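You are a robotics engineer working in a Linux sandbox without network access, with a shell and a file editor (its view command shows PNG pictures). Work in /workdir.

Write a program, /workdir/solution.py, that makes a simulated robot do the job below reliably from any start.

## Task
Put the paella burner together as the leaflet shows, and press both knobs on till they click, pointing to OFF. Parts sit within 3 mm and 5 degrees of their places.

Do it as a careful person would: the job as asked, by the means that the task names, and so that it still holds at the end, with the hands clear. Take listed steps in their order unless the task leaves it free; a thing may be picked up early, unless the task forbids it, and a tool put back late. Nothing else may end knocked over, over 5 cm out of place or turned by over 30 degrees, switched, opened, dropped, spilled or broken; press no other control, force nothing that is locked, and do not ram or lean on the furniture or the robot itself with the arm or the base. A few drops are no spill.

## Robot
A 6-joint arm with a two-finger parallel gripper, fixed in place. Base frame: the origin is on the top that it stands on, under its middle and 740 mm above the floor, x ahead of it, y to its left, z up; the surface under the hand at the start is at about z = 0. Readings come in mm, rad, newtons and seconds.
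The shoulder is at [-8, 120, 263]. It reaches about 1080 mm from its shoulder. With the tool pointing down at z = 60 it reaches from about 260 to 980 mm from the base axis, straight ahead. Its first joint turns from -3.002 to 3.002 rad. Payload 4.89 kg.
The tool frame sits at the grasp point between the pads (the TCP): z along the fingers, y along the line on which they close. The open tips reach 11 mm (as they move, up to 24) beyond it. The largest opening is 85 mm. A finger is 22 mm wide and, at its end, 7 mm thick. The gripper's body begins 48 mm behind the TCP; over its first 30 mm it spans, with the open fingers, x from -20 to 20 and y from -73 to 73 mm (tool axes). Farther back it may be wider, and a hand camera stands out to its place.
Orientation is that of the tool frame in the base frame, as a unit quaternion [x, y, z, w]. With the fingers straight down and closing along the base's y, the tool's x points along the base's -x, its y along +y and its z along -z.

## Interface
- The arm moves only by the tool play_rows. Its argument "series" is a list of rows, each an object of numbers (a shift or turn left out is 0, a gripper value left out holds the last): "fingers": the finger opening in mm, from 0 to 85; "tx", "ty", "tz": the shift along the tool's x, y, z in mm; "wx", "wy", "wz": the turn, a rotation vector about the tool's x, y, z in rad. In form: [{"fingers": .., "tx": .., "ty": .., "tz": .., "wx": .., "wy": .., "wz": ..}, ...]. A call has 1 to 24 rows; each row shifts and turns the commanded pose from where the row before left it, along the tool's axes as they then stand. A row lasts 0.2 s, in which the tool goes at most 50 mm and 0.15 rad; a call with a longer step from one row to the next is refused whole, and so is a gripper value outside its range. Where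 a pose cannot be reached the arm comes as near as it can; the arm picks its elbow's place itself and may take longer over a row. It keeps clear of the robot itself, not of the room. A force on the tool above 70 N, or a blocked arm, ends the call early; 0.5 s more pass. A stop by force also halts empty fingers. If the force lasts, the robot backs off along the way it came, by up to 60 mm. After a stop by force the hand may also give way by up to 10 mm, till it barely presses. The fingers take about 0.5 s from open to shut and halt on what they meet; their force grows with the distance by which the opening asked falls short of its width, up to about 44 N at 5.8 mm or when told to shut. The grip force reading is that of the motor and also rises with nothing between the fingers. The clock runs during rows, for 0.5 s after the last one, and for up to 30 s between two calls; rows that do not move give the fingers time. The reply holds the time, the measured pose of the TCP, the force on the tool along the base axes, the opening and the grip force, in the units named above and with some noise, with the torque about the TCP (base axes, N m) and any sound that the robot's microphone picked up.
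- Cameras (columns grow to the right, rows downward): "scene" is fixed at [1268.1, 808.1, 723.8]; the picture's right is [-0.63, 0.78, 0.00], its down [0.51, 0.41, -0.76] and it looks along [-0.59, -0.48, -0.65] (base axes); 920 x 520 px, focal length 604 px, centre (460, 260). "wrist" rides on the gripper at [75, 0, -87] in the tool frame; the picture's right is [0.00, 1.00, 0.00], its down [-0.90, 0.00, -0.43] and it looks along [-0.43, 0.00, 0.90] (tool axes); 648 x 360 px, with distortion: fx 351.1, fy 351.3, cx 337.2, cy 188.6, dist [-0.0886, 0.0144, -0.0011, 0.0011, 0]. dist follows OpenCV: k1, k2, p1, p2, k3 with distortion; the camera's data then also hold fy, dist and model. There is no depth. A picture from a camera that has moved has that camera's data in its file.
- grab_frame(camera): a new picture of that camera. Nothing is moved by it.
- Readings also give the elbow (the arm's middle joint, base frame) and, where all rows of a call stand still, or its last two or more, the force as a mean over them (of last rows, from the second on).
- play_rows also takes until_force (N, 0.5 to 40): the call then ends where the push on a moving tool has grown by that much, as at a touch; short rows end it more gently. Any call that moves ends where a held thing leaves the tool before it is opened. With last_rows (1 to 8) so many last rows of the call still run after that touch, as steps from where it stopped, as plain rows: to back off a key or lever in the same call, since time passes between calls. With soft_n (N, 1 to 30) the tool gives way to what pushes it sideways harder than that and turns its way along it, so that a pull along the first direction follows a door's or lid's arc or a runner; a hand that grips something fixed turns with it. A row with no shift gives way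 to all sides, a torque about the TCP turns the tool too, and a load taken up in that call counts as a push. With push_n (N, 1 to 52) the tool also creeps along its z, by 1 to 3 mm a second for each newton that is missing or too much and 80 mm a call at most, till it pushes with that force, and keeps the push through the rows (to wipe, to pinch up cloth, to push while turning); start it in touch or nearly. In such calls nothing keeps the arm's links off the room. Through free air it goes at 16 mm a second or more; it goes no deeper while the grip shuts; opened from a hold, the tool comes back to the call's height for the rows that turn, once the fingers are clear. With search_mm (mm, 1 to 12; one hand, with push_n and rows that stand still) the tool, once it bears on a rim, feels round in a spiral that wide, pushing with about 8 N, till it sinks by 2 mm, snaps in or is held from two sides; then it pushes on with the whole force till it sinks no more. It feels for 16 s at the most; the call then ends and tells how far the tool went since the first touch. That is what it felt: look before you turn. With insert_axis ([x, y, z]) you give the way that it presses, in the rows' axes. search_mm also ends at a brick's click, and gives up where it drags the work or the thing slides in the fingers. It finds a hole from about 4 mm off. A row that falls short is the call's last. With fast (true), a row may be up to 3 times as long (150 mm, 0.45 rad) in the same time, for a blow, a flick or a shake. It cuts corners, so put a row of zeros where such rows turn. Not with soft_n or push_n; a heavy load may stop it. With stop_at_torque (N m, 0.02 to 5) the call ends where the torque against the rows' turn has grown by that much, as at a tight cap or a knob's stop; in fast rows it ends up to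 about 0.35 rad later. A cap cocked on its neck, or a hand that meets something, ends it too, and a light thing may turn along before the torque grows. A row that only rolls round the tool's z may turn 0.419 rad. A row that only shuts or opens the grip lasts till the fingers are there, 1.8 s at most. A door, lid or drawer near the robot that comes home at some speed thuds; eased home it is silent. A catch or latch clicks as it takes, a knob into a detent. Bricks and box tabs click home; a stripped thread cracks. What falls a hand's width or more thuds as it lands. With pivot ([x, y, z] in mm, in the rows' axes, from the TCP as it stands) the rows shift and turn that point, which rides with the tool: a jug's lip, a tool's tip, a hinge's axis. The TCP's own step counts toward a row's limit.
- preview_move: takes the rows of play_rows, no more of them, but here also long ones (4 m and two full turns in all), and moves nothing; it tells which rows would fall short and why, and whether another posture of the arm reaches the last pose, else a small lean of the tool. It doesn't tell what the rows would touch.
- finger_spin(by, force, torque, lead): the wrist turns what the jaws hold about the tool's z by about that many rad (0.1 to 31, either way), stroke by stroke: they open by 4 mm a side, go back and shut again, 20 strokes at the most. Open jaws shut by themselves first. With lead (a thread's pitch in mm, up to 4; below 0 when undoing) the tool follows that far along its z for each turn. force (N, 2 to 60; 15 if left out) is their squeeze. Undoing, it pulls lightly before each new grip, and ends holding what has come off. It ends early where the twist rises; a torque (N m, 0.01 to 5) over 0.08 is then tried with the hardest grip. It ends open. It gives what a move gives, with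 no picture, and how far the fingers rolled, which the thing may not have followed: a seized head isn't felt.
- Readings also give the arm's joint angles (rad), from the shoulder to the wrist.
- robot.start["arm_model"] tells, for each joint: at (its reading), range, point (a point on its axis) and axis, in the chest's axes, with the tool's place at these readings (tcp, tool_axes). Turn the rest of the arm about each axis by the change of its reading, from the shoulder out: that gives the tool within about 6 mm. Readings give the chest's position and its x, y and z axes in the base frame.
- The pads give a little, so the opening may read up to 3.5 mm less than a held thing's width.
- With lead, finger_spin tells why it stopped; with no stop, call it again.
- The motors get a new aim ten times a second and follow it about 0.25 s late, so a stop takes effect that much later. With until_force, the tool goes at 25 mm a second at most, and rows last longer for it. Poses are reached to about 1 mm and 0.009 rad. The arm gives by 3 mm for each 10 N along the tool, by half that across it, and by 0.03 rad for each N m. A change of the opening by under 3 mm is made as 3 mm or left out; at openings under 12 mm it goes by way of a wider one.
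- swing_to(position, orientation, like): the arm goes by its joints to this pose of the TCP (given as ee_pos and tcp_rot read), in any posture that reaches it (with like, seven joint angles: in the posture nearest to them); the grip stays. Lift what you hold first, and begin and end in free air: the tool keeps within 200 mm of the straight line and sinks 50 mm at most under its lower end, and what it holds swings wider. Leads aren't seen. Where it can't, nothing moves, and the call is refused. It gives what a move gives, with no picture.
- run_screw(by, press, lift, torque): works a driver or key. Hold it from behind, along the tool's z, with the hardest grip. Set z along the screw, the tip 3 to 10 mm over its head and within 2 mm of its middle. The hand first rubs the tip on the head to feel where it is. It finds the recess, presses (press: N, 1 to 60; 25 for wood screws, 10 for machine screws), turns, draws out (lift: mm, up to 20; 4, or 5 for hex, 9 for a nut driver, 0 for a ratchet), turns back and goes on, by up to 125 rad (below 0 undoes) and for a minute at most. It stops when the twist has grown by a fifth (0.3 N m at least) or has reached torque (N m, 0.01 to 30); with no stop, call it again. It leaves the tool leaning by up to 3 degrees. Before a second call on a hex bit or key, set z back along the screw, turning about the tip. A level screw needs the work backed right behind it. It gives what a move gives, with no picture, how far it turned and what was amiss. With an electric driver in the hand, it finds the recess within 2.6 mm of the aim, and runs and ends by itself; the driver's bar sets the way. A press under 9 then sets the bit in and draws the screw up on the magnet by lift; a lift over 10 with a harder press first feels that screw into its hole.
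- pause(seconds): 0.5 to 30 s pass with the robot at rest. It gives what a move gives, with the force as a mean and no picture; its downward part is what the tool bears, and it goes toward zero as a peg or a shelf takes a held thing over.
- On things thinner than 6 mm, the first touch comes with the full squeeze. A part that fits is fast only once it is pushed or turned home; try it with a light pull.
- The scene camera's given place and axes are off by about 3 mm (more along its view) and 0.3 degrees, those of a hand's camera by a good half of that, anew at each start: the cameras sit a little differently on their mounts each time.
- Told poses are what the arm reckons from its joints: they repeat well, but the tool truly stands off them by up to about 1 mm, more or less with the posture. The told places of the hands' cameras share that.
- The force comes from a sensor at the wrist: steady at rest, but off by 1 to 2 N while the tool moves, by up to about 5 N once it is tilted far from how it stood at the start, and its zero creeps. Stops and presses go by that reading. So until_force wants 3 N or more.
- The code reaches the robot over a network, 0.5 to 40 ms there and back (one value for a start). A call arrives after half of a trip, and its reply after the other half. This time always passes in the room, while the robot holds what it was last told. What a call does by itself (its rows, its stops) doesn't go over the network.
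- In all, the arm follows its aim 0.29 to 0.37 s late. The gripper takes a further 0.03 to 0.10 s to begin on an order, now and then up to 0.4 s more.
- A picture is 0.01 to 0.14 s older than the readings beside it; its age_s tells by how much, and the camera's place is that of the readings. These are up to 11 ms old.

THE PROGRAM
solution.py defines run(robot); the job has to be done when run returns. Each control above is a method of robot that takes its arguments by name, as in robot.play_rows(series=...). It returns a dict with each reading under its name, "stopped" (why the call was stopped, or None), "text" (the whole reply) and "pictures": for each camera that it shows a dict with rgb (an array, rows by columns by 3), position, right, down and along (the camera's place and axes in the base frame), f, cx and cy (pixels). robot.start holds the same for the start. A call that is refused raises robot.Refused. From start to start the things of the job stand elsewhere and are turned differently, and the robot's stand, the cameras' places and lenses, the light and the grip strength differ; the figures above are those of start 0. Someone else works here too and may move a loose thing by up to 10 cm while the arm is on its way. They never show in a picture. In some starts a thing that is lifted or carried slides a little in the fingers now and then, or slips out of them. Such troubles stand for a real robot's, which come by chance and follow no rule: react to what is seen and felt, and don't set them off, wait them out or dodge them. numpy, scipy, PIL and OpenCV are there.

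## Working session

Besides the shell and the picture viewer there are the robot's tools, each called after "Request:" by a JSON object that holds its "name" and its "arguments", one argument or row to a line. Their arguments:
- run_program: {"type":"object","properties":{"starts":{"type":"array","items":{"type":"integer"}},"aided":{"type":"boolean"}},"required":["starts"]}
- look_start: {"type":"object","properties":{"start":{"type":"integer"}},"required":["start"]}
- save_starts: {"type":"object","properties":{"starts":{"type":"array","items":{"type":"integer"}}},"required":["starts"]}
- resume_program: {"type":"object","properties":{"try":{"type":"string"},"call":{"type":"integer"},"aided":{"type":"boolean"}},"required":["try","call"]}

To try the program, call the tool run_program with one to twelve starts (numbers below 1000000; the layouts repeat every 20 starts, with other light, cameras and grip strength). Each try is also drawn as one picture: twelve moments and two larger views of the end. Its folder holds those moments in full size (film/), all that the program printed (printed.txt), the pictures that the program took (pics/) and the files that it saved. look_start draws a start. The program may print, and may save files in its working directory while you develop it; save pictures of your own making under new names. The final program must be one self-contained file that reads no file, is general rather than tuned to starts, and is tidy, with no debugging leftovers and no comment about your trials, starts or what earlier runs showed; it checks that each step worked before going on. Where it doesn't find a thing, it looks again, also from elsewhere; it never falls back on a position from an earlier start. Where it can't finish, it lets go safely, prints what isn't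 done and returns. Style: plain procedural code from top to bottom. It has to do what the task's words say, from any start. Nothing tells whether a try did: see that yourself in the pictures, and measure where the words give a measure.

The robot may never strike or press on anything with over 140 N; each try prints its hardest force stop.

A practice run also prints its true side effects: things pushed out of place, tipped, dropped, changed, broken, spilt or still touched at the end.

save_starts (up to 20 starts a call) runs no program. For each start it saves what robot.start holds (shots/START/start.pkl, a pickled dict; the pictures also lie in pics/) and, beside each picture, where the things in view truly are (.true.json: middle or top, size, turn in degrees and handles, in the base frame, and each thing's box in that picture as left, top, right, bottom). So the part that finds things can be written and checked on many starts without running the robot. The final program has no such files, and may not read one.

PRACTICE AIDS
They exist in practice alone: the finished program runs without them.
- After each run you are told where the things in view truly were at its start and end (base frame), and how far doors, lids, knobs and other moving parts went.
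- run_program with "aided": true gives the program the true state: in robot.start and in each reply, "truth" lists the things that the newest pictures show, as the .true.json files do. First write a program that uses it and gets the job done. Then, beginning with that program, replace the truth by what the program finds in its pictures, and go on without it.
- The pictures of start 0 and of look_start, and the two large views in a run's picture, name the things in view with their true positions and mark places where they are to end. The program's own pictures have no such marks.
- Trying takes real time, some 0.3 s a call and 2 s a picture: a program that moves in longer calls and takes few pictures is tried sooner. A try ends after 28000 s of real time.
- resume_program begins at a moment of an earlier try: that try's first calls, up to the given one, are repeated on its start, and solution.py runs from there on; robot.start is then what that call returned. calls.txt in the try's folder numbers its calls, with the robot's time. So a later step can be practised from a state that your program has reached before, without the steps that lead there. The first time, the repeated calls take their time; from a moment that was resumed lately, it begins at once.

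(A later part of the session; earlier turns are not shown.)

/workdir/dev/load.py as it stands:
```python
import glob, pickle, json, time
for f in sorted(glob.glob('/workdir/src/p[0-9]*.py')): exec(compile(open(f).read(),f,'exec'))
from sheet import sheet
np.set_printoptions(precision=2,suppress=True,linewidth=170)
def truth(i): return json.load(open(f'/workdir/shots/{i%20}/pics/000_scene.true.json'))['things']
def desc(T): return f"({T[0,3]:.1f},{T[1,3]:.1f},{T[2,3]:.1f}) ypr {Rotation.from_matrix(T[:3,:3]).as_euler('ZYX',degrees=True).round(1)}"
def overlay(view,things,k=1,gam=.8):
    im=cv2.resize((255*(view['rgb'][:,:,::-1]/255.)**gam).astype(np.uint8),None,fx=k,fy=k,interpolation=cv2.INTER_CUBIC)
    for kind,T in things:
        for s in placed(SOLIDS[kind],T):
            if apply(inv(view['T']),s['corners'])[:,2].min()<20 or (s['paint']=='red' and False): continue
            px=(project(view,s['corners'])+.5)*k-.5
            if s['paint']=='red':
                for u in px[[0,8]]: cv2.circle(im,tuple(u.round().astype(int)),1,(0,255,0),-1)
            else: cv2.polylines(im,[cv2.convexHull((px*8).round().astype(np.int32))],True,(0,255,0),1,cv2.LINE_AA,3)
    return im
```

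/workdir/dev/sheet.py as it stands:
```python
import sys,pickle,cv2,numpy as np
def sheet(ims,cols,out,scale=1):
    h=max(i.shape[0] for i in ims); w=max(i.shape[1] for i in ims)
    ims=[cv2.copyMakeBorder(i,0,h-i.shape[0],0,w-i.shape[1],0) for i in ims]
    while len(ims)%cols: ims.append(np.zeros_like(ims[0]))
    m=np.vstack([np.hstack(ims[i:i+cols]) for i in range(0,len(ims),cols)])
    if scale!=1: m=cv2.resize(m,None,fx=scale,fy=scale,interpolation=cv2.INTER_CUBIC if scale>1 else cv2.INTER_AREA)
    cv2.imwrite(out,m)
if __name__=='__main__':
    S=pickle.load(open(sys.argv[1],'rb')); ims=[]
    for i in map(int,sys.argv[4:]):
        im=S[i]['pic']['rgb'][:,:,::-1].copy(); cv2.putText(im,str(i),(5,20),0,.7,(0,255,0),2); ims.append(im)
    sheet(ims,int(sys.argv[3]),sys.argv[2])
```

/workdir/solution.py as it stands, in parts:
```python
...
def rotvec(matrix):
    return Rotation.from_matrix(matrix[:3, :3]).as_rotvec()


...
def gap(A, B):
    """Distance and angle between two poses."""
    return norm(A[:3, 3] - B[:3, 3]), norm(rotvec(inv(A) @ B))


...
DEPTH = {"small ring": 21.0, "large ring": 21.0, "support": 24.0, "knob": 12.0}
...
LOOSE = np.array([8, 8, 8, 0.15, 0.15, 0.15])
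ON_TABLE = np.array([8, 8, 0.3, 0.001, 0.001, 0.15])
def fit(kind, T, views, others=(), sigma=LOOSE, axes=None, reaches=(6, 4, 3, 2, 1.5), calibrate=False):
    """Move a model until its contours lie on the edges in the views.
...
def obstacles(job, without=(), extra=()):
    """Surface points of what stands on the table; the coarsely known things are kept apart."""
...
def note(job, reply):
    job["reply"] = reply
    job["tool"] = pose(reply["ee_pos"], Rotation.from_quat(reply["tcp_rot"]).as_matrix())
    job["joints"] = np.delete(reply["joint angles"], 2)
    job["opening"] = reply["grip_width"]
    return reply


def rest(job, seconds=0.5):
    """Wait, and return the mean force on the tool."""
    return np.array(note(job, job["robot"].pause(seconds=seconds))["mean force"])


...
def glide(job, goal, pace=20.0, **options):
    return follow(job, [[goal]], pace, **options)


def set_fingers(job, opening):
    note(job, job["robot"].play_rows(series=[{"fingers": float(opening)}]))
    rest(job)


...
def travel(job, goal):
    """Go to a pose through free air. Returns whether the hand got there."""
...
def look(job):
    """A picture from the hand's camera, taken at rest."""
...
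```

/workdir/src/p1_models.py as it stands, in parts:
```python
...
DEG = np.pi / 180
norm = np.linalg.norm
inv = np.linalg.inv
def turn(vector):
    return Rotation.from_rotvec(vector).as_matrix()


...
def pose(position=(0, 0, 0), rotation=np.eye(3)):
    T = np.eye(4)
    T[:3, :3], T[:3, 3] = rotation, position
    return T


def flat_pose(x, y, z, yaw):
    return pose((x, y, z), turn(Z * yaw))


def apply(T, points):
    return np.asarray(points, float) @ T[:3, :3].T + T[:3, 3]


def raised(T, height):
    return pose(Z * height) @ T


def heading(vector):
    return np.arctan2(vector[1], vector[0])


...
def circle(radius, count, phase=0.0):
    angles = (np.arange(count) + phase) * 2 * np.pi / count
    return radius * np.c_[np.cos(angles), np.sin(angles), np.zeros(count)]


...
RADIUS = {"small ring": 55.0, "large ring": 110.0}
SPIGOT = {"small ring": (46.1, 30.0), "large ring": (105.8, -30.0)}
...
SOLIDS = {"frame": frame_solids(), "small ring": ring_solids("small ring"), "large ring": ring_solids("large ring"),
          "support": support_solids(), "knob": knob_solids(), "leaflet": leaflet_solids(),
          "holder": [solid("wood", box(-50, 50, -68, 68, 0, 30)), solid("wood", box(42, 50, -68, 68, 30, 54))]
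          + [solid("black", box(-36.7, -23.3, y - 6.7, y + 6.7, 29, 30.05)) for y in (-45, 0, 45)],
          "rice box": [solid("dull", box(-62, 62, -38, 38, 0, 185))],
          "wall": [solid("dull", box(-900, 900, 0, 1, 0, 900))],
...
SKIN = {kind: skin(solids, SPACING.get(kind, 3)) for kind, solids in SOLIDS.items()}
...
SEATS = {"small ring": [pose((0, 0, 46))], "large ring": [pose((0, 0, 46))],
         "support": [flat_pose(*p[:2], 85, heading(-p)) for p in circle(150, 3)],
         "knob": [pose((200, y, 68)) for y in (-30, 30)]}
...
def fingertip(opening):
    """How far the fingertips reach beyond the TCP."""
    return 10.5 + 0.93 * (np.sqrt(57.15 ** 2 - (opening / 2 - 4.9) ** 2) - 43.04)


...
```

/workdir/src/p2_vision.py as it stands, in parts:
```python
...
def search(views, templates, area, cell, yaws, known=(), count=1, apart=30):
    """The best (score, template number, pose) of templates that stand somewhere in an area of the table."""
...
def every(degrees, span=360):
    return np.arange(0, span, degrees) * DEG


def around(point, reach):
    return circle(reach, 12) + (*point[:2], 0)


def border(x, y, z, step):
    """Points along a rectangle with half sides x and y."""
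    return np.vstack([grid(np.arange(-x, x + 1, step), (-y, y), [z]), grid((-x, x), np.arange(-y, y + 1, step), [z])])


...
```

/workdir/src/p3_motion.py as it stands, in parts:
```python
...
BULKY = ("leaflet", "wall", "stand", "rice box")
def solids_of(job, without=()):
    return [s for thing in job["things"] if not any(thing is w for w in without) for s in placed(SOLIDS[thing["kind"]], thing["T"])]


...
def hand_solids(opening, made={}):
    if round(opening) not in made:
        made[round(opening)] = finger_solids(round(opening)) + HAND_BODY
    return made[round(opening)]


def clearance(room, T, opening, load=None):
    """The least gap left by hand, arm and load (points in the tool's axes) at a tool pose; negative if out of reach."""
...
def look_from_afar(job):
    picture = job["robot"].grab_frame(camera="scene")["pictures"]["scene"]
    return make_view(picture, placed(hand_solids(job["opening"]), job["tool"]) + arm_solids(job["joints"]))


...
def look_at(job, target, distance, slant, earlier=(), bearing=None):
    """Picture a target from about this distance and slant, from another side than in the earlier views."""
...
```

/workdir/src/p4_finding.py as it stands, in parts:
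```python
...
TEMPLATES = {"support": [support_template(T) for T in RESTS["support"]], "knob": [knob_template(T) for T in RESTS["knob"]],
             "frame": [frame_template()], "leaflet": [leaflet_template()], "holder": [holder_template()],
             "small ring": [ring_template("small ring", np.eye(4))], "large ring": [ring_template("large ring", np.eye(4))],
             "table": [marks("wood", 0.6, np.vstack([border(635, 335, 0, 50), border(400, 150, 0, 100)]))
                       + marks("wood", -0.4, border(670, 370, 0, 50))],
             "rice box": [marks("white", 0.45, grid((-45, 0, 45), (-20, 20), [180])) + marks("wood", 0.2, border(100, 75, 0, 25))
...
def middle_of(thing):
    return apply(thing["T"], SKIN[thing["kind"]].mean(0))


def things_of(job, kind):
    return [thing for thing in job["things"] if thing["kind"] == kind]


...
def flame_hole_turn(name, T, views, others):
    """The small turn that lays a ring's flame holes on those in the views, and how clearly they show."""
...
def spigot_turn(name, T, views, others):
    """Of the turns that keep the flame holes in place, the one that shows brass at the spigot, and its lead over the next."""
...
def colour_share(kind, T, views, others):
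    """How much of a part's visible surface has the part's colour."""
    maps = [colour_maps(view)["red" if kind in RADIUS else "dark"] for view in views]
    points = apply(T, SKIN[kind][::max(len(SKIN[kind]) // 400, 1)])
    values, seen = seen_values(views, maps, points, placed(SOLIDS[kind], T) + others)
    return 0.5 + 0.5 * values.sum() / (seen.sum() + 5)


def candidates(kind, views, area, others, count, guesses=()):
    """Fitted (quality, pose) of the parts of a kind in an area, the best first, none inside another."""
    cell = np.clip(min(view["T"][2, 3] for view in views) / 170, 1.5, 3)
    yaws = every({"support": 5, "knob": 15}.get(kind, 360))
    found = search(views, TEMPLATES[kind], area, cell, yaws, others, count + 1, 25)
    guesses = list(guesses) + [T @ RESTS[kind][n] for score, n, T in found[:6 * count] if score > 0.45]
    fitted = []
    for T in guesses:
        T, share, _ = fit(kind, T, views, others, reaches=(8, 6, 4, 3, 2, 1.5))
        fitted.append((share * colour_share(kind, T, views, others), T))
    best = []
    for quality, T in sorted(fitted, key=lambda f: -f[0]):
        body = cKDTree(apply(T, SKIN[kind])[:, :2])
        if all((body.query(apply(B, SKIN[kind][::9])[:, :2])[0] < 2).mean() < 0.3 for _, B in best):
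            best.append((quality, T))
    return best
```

```bash
cd /workdir && cat >> src/p4_finding.py <<'E'


def table_area(job, margin=0):
    return apply(job["table"], border(650 + margin, 350 + margin, 0, 10))


def move_frame(job, T):
    """The parts that sit on the frame go along with it."""
    change = T @ inv(job["frame"]["T"])
    for thing in job["things"]:
        if thing is job["frame"] or "seat" in thing:
            thing["T"] = change @ thing["T"]


def find_frame(job, views, area):
    others = solids_of(job, [t for t in job["things"] if t["kind"] not in BULKY])
    T = search(views, TEMPLATES["frame"], area, 4, every(2), others)[0][2]
    T, share, _ = fit("frame", T, views, others, ON_TABLE, reaches=(8, 6, 4, 3, 2, 1.5))
    if share > 0.4:
        move_frame(job, T)
    return share > 0.4


def find_furniture(job):
    """The table, the wall, the leaflet and the frame, roughly, from the fixed camera."""
    views, stand = [look_from_afar(job)], SOLIDS["stand"]
    table = search(views, TEMPLATES["table"], around(np.zeros(2), 800), 12, every(2, 180))[0][2]
    leaflet = search(views, TEMPLATES["leaflet"], apply(table, border(400, 230, 0, 10)), 6, every(2), stand)[0][2]
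    job["table"] = table if leaflet[:3, 1] @ table[:3, 1] > 0 else table @ flat_pose(0, 0, 0, np.pi)
    job["frame"] = {"kind": "frame", "T": search(views, TEMPLATES["frame"], table_area(job), 5, every(3), stand)[0][2]}
    job["things"] = [{"kind": "stand", "T": np.eye(4)}, {"kind": "leaflet", "T": leaflet},
                     {"kind": "wall", "T": job["table"] @ pose((0, 355, 0))}, job["frame"]]


def sweep(job, row=-130):
    """Pictures from high above, along the table."""
    spots = [apply(job["table"], (x, row, 0)) for x in range(-480, 481, 240)]
    if norm(spots[-1] - job["tool"][:3, 3]) < norm(spots[0] - job["tool"][:3, 3]):
        spots.reverse()
    return [view for spot in spots for view in look_at(job, spot, 520, 8 * DEG)]


def calibrate(job, earlier):
    """Find how the hand's camera truly sits, from views all round the frame, and correct the earlier views."""
    frame, views = job["frame"], []
    for k, (x, distance, slant) in enumerate(((170, 200, 15), (20, 260, 40), (170, 200, 40), (20, 260, 15), (100, 300, 5), (100, 230, 30))):
        views += look_at(job, apply(frame["T"], (x, 0, 50)), distance, slant * DEG, bearing=heading(frame["T"][:3, 3]) + (k - 2.5) * 60 * DEG)
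    T, share, mount = fit("frame", frame["T"], views, solids_of(job, [frame]), np.array([8, 8, 4, 0.003, 0.003, 0.1]),
                          reaches=(12, 8, 6, 4, 3, 2, 1.5, 1.5), calibrate=True)
    debug("calibrate", len(views), share, T, mount[:3, 3])
    if share < 0.6 or len(views) < 4:
        return False
    move_frame(job, T)
    job["mount"] = job["mount"] @ mount
    for view in earlier:
        view["T"] = view["T"] @ mount
    return True


def find_loose_things(job, views):
    """List anew all that lies about on the table."""
    job["things"] = [t for t in job["things"] if t["kind"] in ("stand", "leaflet", "wall", "frame") or "seat" in t]
    leaflet = things_of(job, "leaflet")[0]
    leaflet["T"] = search(views, TEMPLATES["leaflet"], around(leaflet["T"][:3, 3], 110), 3, every(1), SOLIDS["stand"])[0][2]
    score, _, T = search(views + [look_from_afar(job)], TEMPLATES["rice box"], table_area(job, -50), 8, every(15, 180), solids_of(job))[0]
    debug("rice", score, T)
    if score > 0.6:
        job["things"].append({"kind": "rice box", "T": T})
    score, _, T = search(views, TEMPLATES["holder"], table_area(job), 3, every(4), solids_of(job))[0]
    debug("holder", score, T)
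    if score > 0.3:
        job["things"].append({"kind": "holder", "T": fit("holder", T, views, solids_of(job), ON_TABLE)[0]})
    for kind in ("large ring", "small ring", "knob", "support"):
        missing = len(SEATS[kind]) - len(things_of(job, kind))
        found = candidates(kind, views, table_area(job, 25), solids_of(job), missing) if missing else []
        for quality, T in found[:missing + 1]:
            debug("  found", kind, quality, T)
        job["things"] += [{"kind": kind, "T": T} for quality, T in found[:missing] if quality > 0.25]


def locate(job, part, views, reach):
    """Update a part's pose from close views. Returns whether it is clearly there."""
    others = solids_of(job, [part])
    T, share, _ = fit(part["kind"], part["T"], views, others)
    found = [(share * colour_share(part["kind"], T, views, others), T)]
    if found[0][0] < 0.8:
        found = candidates(part["kind"], views, around(middle_of(part), reach), others, 1, [T])
    debug("  locate", part["kind"], len(views), *found[0], [round(q, 2) for q, _ in found[1:]])
    if found[0][0] > 0.45:
        part["T"] = found[0][1]
    return found[0][0] > 0.45


def inspect(job, part):
    """Look at a part closely from two or more sides. Returns whether its pose is now well known."""
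    kind = part["kind"]
    distance = {"large ring": 330, "small ring": 230}.get(kind, 200)
    views = look_at(job, middle_of(part), distance + 40, 12 * DEG)
    if not views or not locate(job, part, views, 160):
        return False
    for _ in range(4):
        views += look_at(job, middle_of(part), distance, 38 * DEG, views)
        if len(views) < 2 or not locate(job, part, views, 90):
            return False
        if kind not in RADIUS:
            return True
        others = solids_of(job, [part])
        fine, clearness = flame_hole_turn(kind, part["T"], views, others)
        coarse, lead = spigot_turn(kind, part["T"] @ flat_pose(0, 0, 0, fine), views, others)
        part["T"] = part["T"] @ flat_pose(0, 0, 0, fine + coarse)
        debug("  ring turn", clearness, lead, part["T"])
        if clearness > 0.008 and lead > 0.15:
            return True
    return False
E
cat > src/p5_planning.py <<'E'
# ---------------------------------------------------------------- grips

def grips_at(tip, closing, pointing, width, cost, inserts=True):
    """The two grips whose fingertips end at a point of a part; T is the tool's pose in the part's axes."""
    return [{"T": pose(tip - fingertip(width) * pointing, np.c_[np.cross(y, pointing), y, pointing]),
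             "width": width, "cost": cost, "inserts": inserts} for y in (closing, -closing)]


def ring_grips(name):
    grips = []
    for out in circle(1, 24):
        for along, across in [(0, 0)] + [p for a in (20, -20, 40, -40) for p in ((a, 0), (0, a))]:
            lean = turn(out * along * DEG) @ turn(np.cross(Z, out) * across * DEG)
            cost = (abs(along) + 1.5 * abs(across)) / 20 + 0.3 * norm(out[:2] - np.divide(SPIGOT[name], RADIUS[name]))
            grips += grips_at(RADIUS[name] * out + 30 * Z - 12 * lean @ Z, lean @ out, -lean @ Z, 18, cost)
    return grips


def knob_grips():
    grips = []
    for lean in np.array([0, 15, -15, 30, -30, 45, -45]) * DEG:
        for closing, width, cost in ((Y, 12.4, 0), (X, 30.2, 1.5)):
            grips += grips_at(Z * (7.5 + 11 * abs(np.sin(lean))), closing, -turn(closing * lean) @ Z, width, cost + 3 * abs(lean))
    return grips


def support_grips():
    grips = []
    for lean in np.arange(-60, 61, 15) * DEG:
        pointing = -turn(Y * lean) @ Z
        for height, cost in ((21, 0), (33, 2)):
            grips += grips_at(np.array([2, 0, height]) + 12 * pointing, Y, pointing, 16, cost + abs(lean))
    for up in (Y, -Y):
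        for lean in np.arange(-40, 61, 10) * DEG:
            # Along the arm, on the head: the fingers pass just under the arm and end just over the table.
            pointing, across = -np.cos(lean) * up - np.sin(lean) * Z, np.cos(lean) * Z - np.sin(lean) * up
            offset = 18.2 * np.cos(lean) - 4 * abs(np.sin(lean)) - 12.5
            depth = (6 - offset * np.sin(lean) - 11 * abs(np.sin(lean))) / np.cos(lean)
            grips += grips_at(offset * across + depth * pointing, X, pointing, 16, 2 + 2 * abs(lean - 40 * DEG), lean > 25 * DEG)
        for lean in np.array([0, 20, -20, 40, -40]) * DEG:
            pointing, rise = -np.cos(lean) * up + np.sin(lean) * X, 11 * abs(np.sin(lean))
            grips += grips_at(np.array([30, 0, 26.1]) + (rise - 4.5) * up, Z, pointing, 15.8, 2 + 2 * abs(lean), False)
            grips += grips_at(np.array([8 * np.sin(lean), 0, 5]) + (rise - 6) * up, Z, pointing, 58, 4 + 2 * abs(lean), False)
    return grips


def passes_part(kind, grip):
    """Whether the open hand stays off the part itself."""
    local = apply(inv(grip["T"]), SKIN[kind])
    return all((local @ s["planes"][:, :3].T + s["planes"][:, 3]).max(1).min() > 0.8 for s in hand_solids(grip["width"] + 8))


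GRIPS = {"small ring": ring_grips("small ring"), "large ring": ring_grips("large ring"), "support": support_grips(), "knob": knob_grips()}
GRIPS = {kind: sorted((g for g in grips if passes_part(kind, g)), key=lambda g: g["cost"]) for kind, grips in GRIPS.items()}
STAND_OFF = 55.0


# ---------------------------------------------------------------- planning a move

def access(room, T, grip):
    """(cost, opening) of going in to a grip or out of it along the fingers, with the part at T; None if there is no room."""
    tool = T @ grip["T"]
    if tool[2, 2] > -0.4 or clearance(room, tool, grip["width"]) < 1.2:
        return None
    options = []
    for spare, cost in ((16, 0), (8, 0.7)):
        opening = grip["width"] + spare
        near, *further = (clearance(room, tool @ pose(-Z * back), opening) for back in (0, 14, 32, STAND_OFF))
        if min(near, *further) >= 1.2 and further[-1] > 5:
            options.append((cost + 3 / near + 8 / further[-1] + 2 * (1 + tool[2, 2]), opening))
    return min(options, default=None)


def setting(room, kind, target, grip, depth):
    """(cost, opening, how far short of the target the part is let go) of putting a part down; None if there is no room."""
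    if depth and not grip["inserts"]:
        return None
    for short in (0, 7, 9, 11, 13) if kind == "support" and depth else (0,):
        way_out = access(room, raised(target, short), grip)
        if way_out and all(clearance(room, raised(target, up) @ grip["T"], grip["width"]) > 3 for up in (depth + 10, depth + 40)):
            return way_out[0] + short / 5, way_out[1], short
    return None


def best_move(job, part, start, target, depth, room):
    """The cheapest way to take a part from start to target in one grip, or None."""
    best = None
    for grip in GRIPS[part["kind"]]:
        cost = grip["cost"] + 2 * sum(grip is g for g in job["failed grips"])
        if best and cost + 0.7 >= best["cost"]:
            continue
        taking = access(room, start, grip)
        putting = taking and setting(room, part["kind"], target, grip, depth)
        if putting and (best is None or cost + taking[0] + putting[0] < best["cost"]):
            best = {"cost": cost + taking[0] + putting[0], "grip": grip, "open to take": taking[1], "target": target,
                    "depth": depth, "open to leave": putting[1], "short": putting[2]}
    return best


def seat_pose(job, kind, seat):
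    return job["frame"]["T"] @ SEATS[kind][seat]


def free_seats(job, kind):
    return [seat for seat in range(len(SEATS[kind])) if all(t.get("seat") != seat for t in things_of(job, kind))]
E
cat > dev/t.py <<'E'
exec(open('load.py').read())
print({k:len(g) for k,g in GRIPS.items()})
print([ (round(g['cost'],1),g['width']) for g in GRIPS['support']][::2])
E
cd dev; sed -i 's/^for f in sorted/def debug(*a): print(*[desc(x) if getattr(x,"shape",0)==(4,4) else (round(float(x),3) if isinstance(x,float) else x) for x in a])\nfor f in sorted/' load.py; time python t.py
```

```text
{'small ring': 404, 'large ring': 416, 'support': 120, 'knob': 28}
[(np.float64(0.0), 16), (np.float64(0.3), 16), (np.float64(0.3), 16), (np.float64(0.5), 16), (np.float64(0.5), 16), (np.float64(0.8), 16), (np.float64(0.8), 16), (np.float64(1.0), 16), (np.float64(1.0), 16), (np.float64(2.0), 16), (np.float64(2.0), 16), (np.float64(2.0), 15.8), (np.float64(2.0), 16), (np.float64(2.0), 15.8), (np.float64(2.3), 16), (np.float64(2.3), 16), (np.float64(2.3), 16), (np.float64(2.3), 16), (np.float64(2.3), 16), (np.float64(2.3), 16), (np.float64(2.5), 16), (np.float64(2.5), 16), (np.float64(2.7), 16), (np.float64(2.7), 16), (np.float64(2.7), 15.8), (np.float64(2.7), 15.8), (np.float64(2.7), 16), (np.float64(2.7), 16), (np.float64(2.7), 15.8), (np.float64(2.7), 15.8), (np.float64(2.8), 16), (np.float64(2.8), 16), (np.float64(3.0), 16), (np.float64(3.0), 16), (np.float64(3.0), 16), (np.float64(3.0), 16), (np.float64(3.4), 16), (np.float64(3.4), 15.8), (np.float64(3.4), 15.8), (np.float64(3.4), 16), (np.float64(3.4), 15.8), (np.float64(3.4), 15.8), (np.float64(3.7), 16), (np.float64(3.7), 16), (np.float64(4.0), 58), (np.float64(4.0), 58), (np.float64(4.1), 16), (np.float64(4.1), 16), (np.float64(4.4), 16), (np.float64(4.4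), 16), (np.float64(4.7), 58), (np.float64(4.7), 58), (np.float64(4.7), 58), (np.float64(4.7), 58), (np.float64(4.8), 16), (np.float64(4.8), 16), (np.float64(5.4), 58), (np.float64(5.4), 58), (np.float64(5.4), 58), (np.float64(5.4), 58)]
real	0m3.828s
user	0m3.712s
sys	0m0.126s
```

```bash
cd /workdir && python - <<'E'
p='src/p4_finding.py'; s=open(p).read()
s=s.replace('''def locate(job, part, views, reach):''','''def refine(kind, T, views, others, sigma=LOOSE, axes=None, reaches=(6, 4, 3, 2, 1.5)):
    """A part's fitted pose and the quality of the fit. A ring's turn comes from its flame holes."""
    fitted, share, _ = fit(kind, T, views, others, sigma, axes, reaches)
    if kind in RADIUS:
        fitted = fitted @ flat_pose(0, 0, 0, -rotvec(inv(T) @ fitted)[2])
        fine, clearness = flame_hole_turn(kind, fitted, views, others)
        fitted = fitted @ flat_pose(0, 0, 0, fine if clearness > 0.008 else 0)
    return share * colour_share(kind, fitted, views, others), fitted


def locate(job, part, views, reach):''')
s=s.replace('''    T, share, _ = fit(part["kind"], part["T"], views, others)
    found = [(share * colour_share(part["kind"], T, views, others), T)]
    if found[0][0] < 0.8:
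        found = candidates(part["kind"], views, around(middle_of(part), reach), others, 1, [T])''','''    found = [refine(part["kind"], part["T"], views, others)]
    if found[0][0] < 0.8:
        found = candidates(part["kind"], views, around(middle_of(part), reach), others, 1, [found[0][1]])''')
s=s.replace('''    fitted = []
    for T in guesses:
        T, share, _ = fit(kind, T, views, others, reaches=(8, 6, 4, 3, 2, 1.5))
        fitted.append((share * colour_share(kind, T, views, others), T))
    best = []
    for quality, T in sorted(fitted, key=lambda f: -f[0]):''','''    best = []
    for quality, T in sorted((refine(kind, T, views, others, reaches=(8, 6, 4, 3, 2, 1.5)) for T in guesses), key=lambda f: -f[0]):''')
s=s.replace('''        fine, clearness = flame_hole_turn(kind, part["T"], views, others)
        coarse, lead = spigot_turn(kind, part["T"] @ flat_pose(0, 0, 0, fine), views, others)
        part["T"] = part["T"] @ flat_pose(0, 0, 0, fine + coarse)
''','''        clearness = flame_hole_turn(kind, part["T"], views, others)[1]
        coarse, lead = spigot_turn(kind, part["T"], views, others)
        part["T"] = part["T"] @ flat_pose(0, 0, 0, coarse)
''')
open(p,'w').write(s)
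E
cat > src/p6_steps.py <<'E'
# ---------------------------------------------------------------- handling a part

def settle(job, goal):
    """Trim the hand's pose in free air."""
    for _ in range(4):
        rest(job)
        distance, angle = gap(job["tool"], goal)
        debug("    settle", distance, angle)
        if distance < 0.3 and angle < 0.003:
            break
        glide(job, goal)


def holding(job, grip):
    return grip["width"] - 5.5 < job["opening"] < grip["width"] + 2.5


def leave(job, opening):
    """Open the fingers and draw the hand back along them."""
    set_fingers(job, opening)
    job["held"] = None
    glide(job, job["tool"] @ pose(-Z * 12), 6)
    glide(job, job["tool"] @ pose(-Z * (STAND_OFF - 12)))


def open_wide(job):
    """Open the fingers fully, so that the camera sees more, once there is room for it."""
    room = obstacles(job)
    for up in (0, 30, 60, 100):
        if clearance(room, raised(job["tool"], up), 85) > 8 and travel(job, raised(job["tool"], up)):
            return set_fingers(job, 85)


def take(job, part, move):
    """Grip a part. Returns whether it is held."""
    grip, kind = move["grip"], part["kind"]
    set_fingers(job, move["open to take"])
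    if not travel(job, part["T"] @ grip["T"] @ pose(-Z * STAND_OFF)):
        debug("  no way to the grip")
        return False
    for back in (8, 0):
        quality, T = refine(kind, part["T"], [look(job)], solids_of(job, [part]), np.repeat([0.4, 0.004], 3), reaches=(4, 3, 2, 1.5))
        debug("  before grip", quality, T, gap(T, part["T"]))
        if quality < 0.35 and back:
            return False
        stopped = glide(job, part["T"] @ grip["T"] @ pose(-Z * back), 5 if back else 2, until_force=8)
        if stopped:
            debug("  stopped", stopped)
            leave(job, move["open to take"])
            return False
        if back:
            settle(job, part["T"] @ grip["T"] @ pose(-Z * back))
    before = rest(job)
    part["in hand"] = inv(job["tool"]) @ part["T"]
    debug("  grip error", inv(grip["T"]) @ inv(part["in hand"]))
    part["in hand"] = pose(-Y * apply(part["in hand"], grip["T"][:3, 3])[1]) @ part["in hand"]
    set_fingers(job, 0)
    debug("  gripped", job["opening"], job["reply"]["finger_force"], rest(job) - before)
    if not holding(job, grip):
        leave(job, move["open to take"])
        return False
    job["held"] = part
    return True


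def see_in_hand(job, part, grip):
    """Measure how the held part sits in the fingers, and where the frame is. Returns whether the part was seen."""
    kind, views, others = part["kind"], [look(job)], solids_of(job, [part])
    pads = job["tool"] @ pose(Z * (fingertip(grip["width"]) - 10))
    sigma = np.array([2, 0.4, 2, 0.06 if kind in RADIUS else 0.006, 0.06, 0.006])
    expected = job["tool"] @ part["in hand"]
    quality, T = refine(kind, expected, views, others, sigma, pads, (12, 8, 6, 4, 3, 2, 1.5))
    debug("  in hand", quality, inv(pads) @ T @ inv(expected) @ pads, job["opening"], job["reply"]["mean force"], job["reply"]["torque"])
    if quality > 0.35:
        part["T"], part["in hand"] = T, inv(job["tool"]) @ T
    frame = job["frame"]
    T, share, _ = fit("frame", frame["T"], views, solids_of(job, [frame]), np.array([0.5, 0.5, 0.2, 0.0005, 0.0005, 0.002]))
    debug("  frame", share, inv(frame["T"]) @ T)
    return quality > 0.35


def put(job, part, move):
    grip, target, depth = move["grip"], move["target"], move["depth"]
    if not travel(job, raised(target, depth + 35) @ inv(part["in hand"])):
        debug("  no way to the target")
        return False
    see_in_hand(job, part, grip)
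    glide(job, raised(target, depth + 6) @ inv(part["in hand"]), 8)
    see_in_hand(job, part, grip)
    settle(job, raised(target, depth + 4) @ inv(part["in hand"]))
    before = rest(job)
    for height in np.r_[np.arange(depth - 2, move["short"], -4), move["short"] or -1.5]:
        stopped = glide(job, raised(target, height) @ inv(part["in hand"]), 1.5, until_force=12)
        debug("  down", height, stopped, rest(job) - before, inv(target) @ job["tool"] @ part["in hand"], job["reply"]["text"][-150:] if stopped else "")
        if stopped:
            break
    if part["kind"] == "knob":
        for _ in range(4):
            stopped = glide(job, raised(job["tool"], -3), 1, until_force=30)
            debug("  press", job["reply"]["text"], list(job["reply"]))
            debug("  ", rest(job) - before, inv(target) @ job["tool"] @ part["in hand"])
    part["T"] = job["tool"] @ part["in hand"]
    leave(job, move["open to leave"])
    return True


def run(robot):
    job = {"robot": robot, "held": None, "mount": np.eye(4), "hub": None, "failed grips": []}
    note(job, robot.start)
    find_furniture(job)
    views = sweep(job)
    find_frame(job, views, around(job["frame"]["T"][:3, 3], 120))
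    find_loose_things(job, views)
    calibrate(job, views)
    find_loose_things(job, views)
    for kind in ("small ring", "large ring", "support", "knob"):
        for part in things_of(job, kind):
            debug("==", kind, job["reply"]["time"])
            if not inspect(job, part):
                continue
            room = obstacles(job, [part])
            moves = [(best_move(job, part, part["T"], seat_pose(job, kind, seat), DEPTH[kind], room), seat) for seat in free_seats(job, kind)]
            debug("  moves", [m and round(m["cost"], 1) for m, _ in moves])
            move, seat = min((m for m in moves if m[0]), key=lambda m: m[0]["cost"], default=(None, None))
            if move and take(job, part, move) and put(job, part, move):
                part["seat"] = seat
                open_wide(job)
                inspect(job, part)
                debug("  result", inv(move["target"]) @ part["T"])
            open_wide(job)
E
cat > dev/dbg.py <<'E'


def debug(*a):
    def show(x):
        if getattr(x, "shape", 0) == (4, 4):
            return "(%.1f %.1f %.1f|%.1f %.1f %.1f)" % (*x[:3, 3], *Rotation.from_matrix(x[:3, :3]).as_euler("ZYX", degrees=True)[::-1])
        if isinstance(x, (float, np.floating)):
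            return "%.3g" % x if abs(x) < 100 else "%.0f" % x
        if isinstance(x, (list, tuple, np.ndarray)):
            return "[" + " ".join(map(show, x)) + "]"
        return str(x)
    line = " ".join(map(show, a))
    with open("log.txt", "a") as f:
        f.write(line + "\n")
E
cat > mk.sh <<'E'
#!/bin/sh
cd /workdir; (for f in src/p[0-9]*.py; do cat $f; printf '\n\n'; done; cat dev/dbg.py $1) > solution.py; python -m py_compile solution.py
E
chmod +x mk.sh; ./mk.sh
```

```text
(no output)
```

Request:
{"name": "run_program", "arguments": {
  "starts": [5]
}}

```text
start 5: the program ran to its end; ended at 409 s after 292 calls; force stops 0; side effects: none; picture: runs/007_start5/film.png
truly, at the start (base frame, mm): burner frame middle [561.0, 235.0, 43.0], turned -15.0 degrees; small burner ring middle [244.0, 113.0, 20.0], turned -153.0 degrees; large burner ring middle [934.0, 63.0, 20.0], turned 101.0 degrees; pan support middle [223.0, 360.0, 35.0], turned -180.0 degrees; pan support middle [223.0, 315.0, 35.0], turned -180.0 degrees; pan support middle [147.0, 428.0, 6.0], turned 4.0 degrees; gas knob middle [303.0, 392.0, 12.0], turned 177.0 degrees; gas knob middle [109.0, 323.0, 12.0], turned 130.0 degrees; support holder middle [215.0, 315.0, 27.0], turned -180.0 degrees
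truly, at the end (base frame, mm): burner frame middle [561.0, 234.0, 43.0], turned -15.0 degrees; small burner ring middle [484.0, 254.0, 76.0], turned -15.0 degrees; large burner ring middle [439.0, 7.0, 20.0], turned -117.0 degrees; pan support middle [223.0, 360.0, 35.0], turned -180.0 degrees; pan support middle [223.0, 315.0, 35.0], turned -180.0 degrees; pan support middle [147.0, 428.0, 6.0], turned 4.0 degrees; gas knob middle [685.0, 233.0, 80.0], turned -15.0 degrees; gas knob middle [670.0, 174.0, 81.0], turned -15.0 degrees
```

```bash
cd /workdir; cat runs/007_start5/log.txt | cut -c1-420
```

```text
rice 0.58 (-56.0 288.0 0.0|0.0 0.0 45.0)
holder 0.63 (215.0 356.0 0.0|0.0 0.0 -4.0)
  found large ring 0.648 (932.3 61.5 0.4|0.7 0.3 -0.9)
  found small ring 0.931 (244.3 112.2 -0.1|0.6 0.5 3.0)
  found knob 0.88 (109.8 321.5 -2.6|1.2 -0.1 132.6)
  found knob 0.73 (304.1 390.2 -1.6|-3.1 -0.6 164.9)
  found knob 0.0758 (1208.1 -104.8 0.1|2.8 2.0 -120.4)
  found support 0.437 (122.3 391.7 22.1|10.7 36.0 2.5)
  found support 0.311 (155.2 405.8 -18.1|-4.3 -2.2 -171.4)
  found support 0.284 (242.5 236.6 22.8|-8.5 42.1 173.4)
calibrate 6 0.903 (484.6 254.8 -0.7|0.0 0.2 -15.3) [0.807 -0.908 -1.41]
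rice 0.581 (-56.0 288.0 0.0|0.0 0.0 45.0)
holder 0.624 (215.0 356.0 0.0|0.0 0.0 -4.0)
  found large ring 0.905 (933.2 62.0 -1.0|-0.1 0.3 -0.9)
  found small ring 0.928 (243.5 113.0 1.3|0.6 0.6 3.2)
  found knob 0.884 (108.2 322.1 -2.4|1.1 -0.1 132.6)
  found knob 0.839 (302.6 391.2 -0.1|-0.9 -0.0 177.1)
  found knob 0 (1216.7 -101.4 0.0|0.0 0.0 -120.0)
  found support 0.403 (127.4 398.5 7.2|88.8 6.9 95.6)
  found support 0.329 (118.0 392.5 21.7|12.2 29.9 2.3)
  found support 0.316 (240.9 237.5 24.1|-8.0 43.4 174.0)
== small ring 48.5
  locate small ring 1 0.893 (244.4 112.1 0.2|-1.1 0.3 3.4) []
  locate small ring 2 0.851 (244.5 112.5 -0.2|0.0 -0.1 3.2) []
  ring turn 0.0379 0.117 (244.5 112.5 -0.2|0.0 0.1 -153.3)
  locate small ring 3 0.847 (244.4 112.7 -0.5|-0.1 -0.2 -153.3) []
  ring turn 0.0369 0.417 (244.4 112.7 -0.5|-0.1 -0.2 -153.3)
  moves [2.6]
  before grip 0.604 (244.8 112.7 -0.5|0.2 -0.1 -153.1) [0.403 0.00596]
    settle 0.363 0.00326
    settle 0.679 0.00544
    settle 0.631 0.00326
    settle 0.664 0.00326
  before grip 0.475 (245.3 112.6 -0.4|0.3 -0.2 -153.2) [0.897 0.0063]
  grip error (-0.2 0.3 -0.1|0.0 -0.1 -0.2)
  gripped 19.1 29.2 [-0.05 -0.17 0.71]
  in hand 0.0883 (2.2 1.2 -1.7|-3.0 -1.6 -1.5) 19.1 [0.41 -0.13 -1.96] [0.16 0.05 0]
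  frame 0.496 (-0.1 0.3 -0.1|-0.0 -0.0 -0.0)
  in hand 0.556 (0.2 1.2 -0.9|-3.0 -5.4 -0.2) 19.1 [0.79 0.69 1.12] [-0.08 0.18 0.01]
  frame 0.975 (0.1 0.3 -0.2|0.0 -0.0 -0.0)
    settle 3.08 0.105
    settle 0.452 0.00536
    settle 0.614 0.00125
    settle 0.99 0.00388
  down 19 None [0.12 3.36 5.69] (-0.1 0.2 20.8|-0.2 0.1 0.2) 
  down 15 None [-0.61 4.54 1.75] (-0.3 0.5 14.1|0.0 0.1 0.3) 
  down 11 None [-0.56 7.63 3.75] (-0.2 0.5 11.9|0.1 -0.1 0.1) 
  down 7 stopped in row 6: the force on the tool changed by as much as was asked; the commanded pose now lies on the row's line, as far along as the tool got [-0.74 6.13 0.97] (-0.3 0.5 12.1|0.3 0.1 0.0) , 2.628, 1.805, 0.979]
elbow: [227.8, 89.0, 643.0]
chest position: [-0.0, -0.1, 262.9]
chest axes: [[1.0, 0.0, 0.0], [0.0, 1.0, 0.0], [0.0, 0.0, 1.0]]
  locate small ring 1 0.86 (484.2 254.6 55.2|0.8 1.1 -15.4) []
  locate small ring 2 0.789 (484.5 254.2 55.0|-0.0 0.5 -15.5) []
  ring turn 0.0366 0.344 (484.5 254.2 55.0|-0.0 0.5 -15.5)
  result (-0.2 -0.6 9.7|-0.0 0.3 -0.2)
== large ring 150
  locate large ring 1 0.899 (933.9 62.0 -1.1|-0.2 0.4 -0.9) []
  locate large ring 2 0.846 (933.9 61.7 -1.4|0.1 0.1 -0.9) []
  ring turn 0.0258 0.412 (933.9 61.7 -1.4|0.1 -0.1 100.8)
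  moves [1.3]
  before grip 0.828 (934.1 61.5 -1.5|0.1 0.1 100.5) [0.26 0.00699]
    settle 0.474 0.00398
    settle 0.432 0.00552
    settle 1.64 0.0115
    settle 0.417 0.00398
  before grip 0.663 (933.9 61.6 -1.2|0.5 -0.0 100.5) [0.281 0.0101]
  grip error (0.2 0.2 -0.6|0.1 0.1 -0.2)
  gripped 16.1 29.7 [-0.52 0.16 1.01]
  no way to the target
== support 194
  locate support 1 0.834 (185.6 434.7 8.6|-92.3 5.5 -176.0) [0.22]
  locate support 2 0.881 (186.0 434.8 7.6|-90.0 2.7 -176.6) []
  moves [None None None]
== support 208
  locate support 1 0 (119.1 395.4 20.5|10.2 23.6 0.8) []
== support 211
  locate support 1 0.275 (184.1 242.4 32.2|-173.2 1.6 0.7) [0.1]
== knob 224
  locate knob 1 0.873 (110.3 323.3 -4.8|-0.2 0.2 129.3) []
  locate knob 2 0.795 (109.8 322.5 -1.0|-0.1 0.0 129.3) []
  moves [1.4 1.4]
  before grip 0.819 (109.6 322.5 -1.2|-0.1 0.0 129.4) [0.272 0.000516]
    settle 1.01 0.00184
    settle 1.03 0.00184
    settle 0.576 0.00184
    settle 0.766 0.00184
  before grip 0.716 (109.7 322.4 -1.4|-0.0 0.0 129.4) [0.348 0.00107]
  grip error (0.1 -0.2 0.3|0.1 -0.4 0.4)
  gripped 13.2 30.6 [0.23 0.64 1]
  in hand 0.788 (0.6 0.4 1.3|0.0 0.5 0.1) 12.8 [-0.23 1.05 0.44] [-0.12 -0.08 -0.01]
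  frame 0.799 (-0.1 0.1 0.1|0.0 -0.0 -0.0)
  in hand 0.809 (-0.3 -0.2 0.2|0.1 0.1 0.0) 12.8 [-0.34 -0.02 0.64] [0.01 -0.03 0.02]
  frame 0.896 (0.0 -0.2 0.1|0.0 -0.0 0.0)
    settle 2.05 0.0105
    settle 0.552 0.0068
    settle 0.739 0.00486
    settle 0.916 0.00722
  down 10 None [-1.96 0.86 0.85] (0.3 0.1 10.8|0.0 0.1 -0.1) 
  down 6 stopped in row 6: the force on the tool changed by as much as was asked; the commanded pose now lies on the row's line, as far along as the tool got [-0.34 -0.17 0.37] (0.3 -0.0 10.8|-0.1 -0.0 -0.2)  2.288, 1.566, -2.805]
elbow: [293.9, 21.1, 617.0]
chest position: [-0.0, -0.1, 262.9]
chest axes: [[1.0, 0.0, 0.0], [0.0, 1.0, 0.0], [0.0, 0.0, 1.0]]
  press time: 288.9
ee_pos: [670.3, 173.1, 109.9]
tcp_rot: [0.991, -0.137, -0.011, -0.001]
wrist_force: [-2.3, -0.2, 8.2]
torque: [0.01, 0.03, 0.0]
grip_width: 12.8
finger_force: 29.9
joint angles: [0.061, 0.585, 0.0, 1.723, 2.286, 1.566, -2.806]
elbow: [293.9, 21.1, 617.0]
joints allow a turn about the tool's z of: [5.76, -0.175]
chest position: [-0.0, -0.1, 262.9]
chest axes: [[1.0, 0.0, 0.0002], [0.0, 1.0, 0.0], [-0.0002, 0.0, 1.0]] [stopped text time ee_pos tcp_rot wrist_force torque grip_width finger_force joint angles elbow joints allow a turn about the tool's z of chest position chest axes pictures]
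   [-2.41 -0.62 7.44] (0.2 0.1 10.7|-0.1 0.1 -0.1)
  press time: 291.8
ee_pos: [670.3, 173.2, 109.9]
tcp_rot: [0.991, -0.137, -0.011, -0.001]
wrist_force: [-4.6, -0.5, 15.1]
torque: [0.02, 0.12, -0.01]
grip_width: 12.8
finger_force: 29.8
joint angles: [0.061, 0.586, 0.0, 1.723, 2.285, 1.566, -2.806]
elbow: [293.9, 21.1, 617.0]
joints allow a turn about the tool's z of: [5.76, -0.175]
chest position: [-0.1, -0.1, 262.9]
chest axes: [[1.0, 0.0, 0.0003], [0.0, 1.0, 0.0001], [-0.0003, -0.0001, 1.0]] [stopped text time ee_pos tcp_rot wrist_force torque grip_width finger_force joint angles elbow joints allow a turn about the tool's z of chest position chest axes pictures]
   [-4.66 -0.84 14.4] (0.2 0.1 10.6|-0.1 0.1 -0.1)
  press time: 294.6
ee_pos: [670.3, 173.2, 109.7]
tcp_rot: [0.991, -0.137, -0.011, -0.001]
wrist_force: [-6.8, -0.7, 21.8]
torque: [0.0, 0.16, -0.01]
grip_width: 12.8
finger_force: 30.2
joint angles: [0.061, 0.586, 0.0, 1.721, 2.285, 1.566, -2.806]
elbow: [293.9, 21.1, 617.0]
joints allow a turn about the tool's z of: [5.76, -0.175]
chest position: [-0.1, -0.1, 262.9]
chest axes: [[1.0, 0.0, 0.0005], [0.0, 1.0, 0.0001], [-0.0005, -0.0001, 1.0]] [stopped text time ee_pos tcp_rot wrist_force torque grip_width finger_force joint angles elbow joints allow a turn about the tool's z of chest position chest axes pictures]
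   [-6.57 -1.13 21.2] (0.2 0.1 10.4|-0.1 0.1 -0.1)
  press time: 297.5
ee_pos: [670.6, 173.2, 109.1]
tcp_rot: [0.991, -0.137, -0.011, -0.001]
wrist_force: [-7.9, -1.6, 26.7]
torque: [0.0, 0.23, 0.02]
grip_width: 12.8
finger_force: 29.8
joint angles: [0.061, 0.588, 0.0, 1.721, 2.286, 1.566, -2.806]
elbow: [294.9, 21.1, 616.9]
joints allow a turn about the tool's z of: [5.76, -0.175]
chest position: [-0.1, -0.1, 262.9]
chest axes: [[1.0, 0.0, 0.0006], [0.0, 1.0, 0.0002], [-0.0006, -0.0002, 1.0]] [stopped text time ee_pos tcp_rot wrist_force torque grip_width finger_force joint angles elbow joints allow a turn about the tool's z of chest position chest axes pictures]
   [-7.06 -1.34 25.2] (0.6 0.3 9.8|-0.1 0.1 -0.1)
  locate knob 1 0.935 (669.3 173.8 65.2|0.2 0.5 -14.5) []
  locate knob 2 0.819 (669.9 173.5 67.8|-0.5 0.4 -14.6) []
  result (0.0 0.5 1.0|-0.5 0.3 0.7)
== knob 315
  locate knob 1 0.839 (302.5 392.0 -5.1|-0.5 0.1 176.6) []
  locate knob 2 0.758 (303.6 391.2 -1.0|-0.4 -0.1 176.7) []
  moves [1.4]
  before grip 0.819 (303.4 391.3 -1.0|-0.4 -0.1 176.6) [0.275 0.00077]
    settle 0.677 0.00384
    settle 0.62 0.00601
    settle 1.04 0.00815
    settle 1.09 0.00415
  before grip 0.715 (303.5 391.4 -1.2|-0.4 -0.1 176.6) [0.333 0.00123]
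  grip error (0.5 0.3 -0.3|-0.1 0.1 -0.4)
  gripped 12.8 29.7 [0.01 -0.02 -0.01]
  in hand 0.814 (-1.7 -0.5 0.6|0.0 1.7 0.0) 12.8 [-0.29 0.82 0.47] [-0.13 -0.06 0.01]
  frame 0.845 (-0.4 -1.3 -0.0|-0.0 0.0 0.4)
  in hand 0.867 (-0.3 -0.1 0.5|0.0 0.2 -0.0) 12.8 [0.21 0.26 1.12] [-0.05 0.02 0]
  frame 0.832 (-0.1 -1.1 -0.3|0.0 0.0 0.4)
    settle 1.69 0.00836
    settle 0.706 0.00317
    settle 0.377 0.00317
    settle 1.17 0.00633
  down 10 None [0.19 -0.85 0.22] (-0.1 -0.2 9.9|0.4 0.3 0.3) 
  down 6 None [0.14 -0.77 0.56] (0.1 -0.1 6.2|-0.0 -0.1 -0.1) 
  down 2 None [0.19 -0.29 0.14] (0.3 -0.3 2.4|-0.0 -0.1 -0.1) 
  down -1.5 None [-0.36 -0.17 4.45] (0.4 0.0 0.2|0.1 0.0 -0.1) 
  press time: 382.6
ee_pos: [683.6, 232.1, 99.2]
tcp_rot: [0.131, 0.991, -0.001, 0.014]
wrist_force: [-3.4, -0.3, 12.0]
torque: [-0.07, 0.13, 0.01]
grip_width: 12.8
finger_force: 29.5
joint angles: [0.157, 0.648, 0.0, 1.663, 2.335, 1.581, 0.421]
elbow: [312.0, 47.1, 602.1]
joints allow a turn about the tool's z of: [2.618, -3.316]
chest position: [-0.1, -0.1, 262.9]
chest axes: [[1.0, 0.0, 0.0003], [0.0, 1.0, 0.0001], [-0.0003, -0.0001, 1.0]] [stopped text time ee_pos tcp_rot wrist_force torque grip_width finger_force joint angles elbow joints allow a turn about the tool's z of chest position chest axes pictures]
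   [-3.21 -0.9 11.7] (0.5 0.1 -0.1|-0.1 -0.0 -0.1)
  press time: 385.4
ee_pos: [683.7, 232.5, 98.6]
tcp_rot: [0.131, 0.991, -0.001, 0.015]
wrist_force: [-4.8, -0.6, 17.0]
torque: [-0.08, 0.18, 0.0]
grip_width: 12.8
finger_force: 29.4
joint angles: [0.157, 0.648, 0.0, 1.663, 2.337, 1.581, 0.421]
elbow: [312.0, 47.1, 602.1]
joints allow a turn about the tool's z of: [2.618, -3.316]
chest position: [-0.1, -0.1, 262.9]
chest axes: [[1.0, 0.0, 0.0004], [0.0, 1.0, 0.0001], [-0.0004, -0.0001, 1.0]] [stopped text time ee_pos tcp_rot wrist_force torque grip_width finger_force joint angles elbow joints allow a turn about the tool's z of chest position chest axes pictures]
   [-4.93 -1.21 16.3] (0.6 0.5 -0.7|-0.0 -0.1 -0.1)
  press time: 388.3
ee_pos: [683.5, 232.4, 98.1]
tcp_rot: [0.131, 0.991, -0.002, 0.012]
wrist_force: [-5.3, -0.3, 21.0]
torque: [-0.12, 0.29, -0.03]
grip_width: 12.8
finger_force: 30.0
joint angles: [0.157, 0.649, 0.0, 1.66, 2.332, 1.581, 0.421]
elbow: [313.0, 46.9, 601.0]
joints allow a turn about the tool's z of: [2.618, -3.316]
chest position: [-0.1, -0.1, 262.9]
chest axes: [[1.0, 0.0, 0.0005], [0.0, 1.0, 0.0002], [-0.0005, -0.0002, 1.0]]
heard: snap [stopped text time ee_pos tcp_rot wrist_force torque grip_width finger_force joint angles elbow joints allow a turn about the tool's z of chest position chest axes heard pictures]
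   [-5.46 -1.04 20.5] (0.2 0.3 -1.2|-0.2 0.2 -0.1)
  press time: 391.1
ee_pos: [684.2, 233.0, 97.8]
tcp_rot: [0.131, 0.991, -0.003, 0.011]
wrist_force: [-5.3, 0.6, 27.5]
torque: [-0.26, 0.47, -0.01]
grip_width: 12.8
finger_force: 30.1
joint angles: [0.159, 0.653, 0.0, 1.655, 2.327, 1.583, 0.422]
elbow: [314.0, 48.1, 601.0]
joints allow a turn about the tool's z of: [2.618, -3.316]
chest position: [-0.1, -0.1, 262.9]
chest axes: [[1.0, 0.0, 0.0006], [0.0, 1.0, 0.0002], [-0.0006, -0.0002, 1.0]] [stopped text time ee_pos tcp_rot wrist_force torque grip_width finger_force joint angles elbow joints allow a turn about the tool's z of chest position chest axes pictures]
   [-5.36 -0.04 26.7] (0.8 1.0 -1.6|-0.2 0.2 -0.1)
  locate knob 1 0.932 (686.3 231.1 62.9|-0.1 0.0 -15.1) []
  locate knob 2 0.849 (685.3 231.3 66.7|-0.7 -0.4 -15.8) []
  result (-0.5 0.4 -0.0|-0.7 -0.6 -0.5)
```

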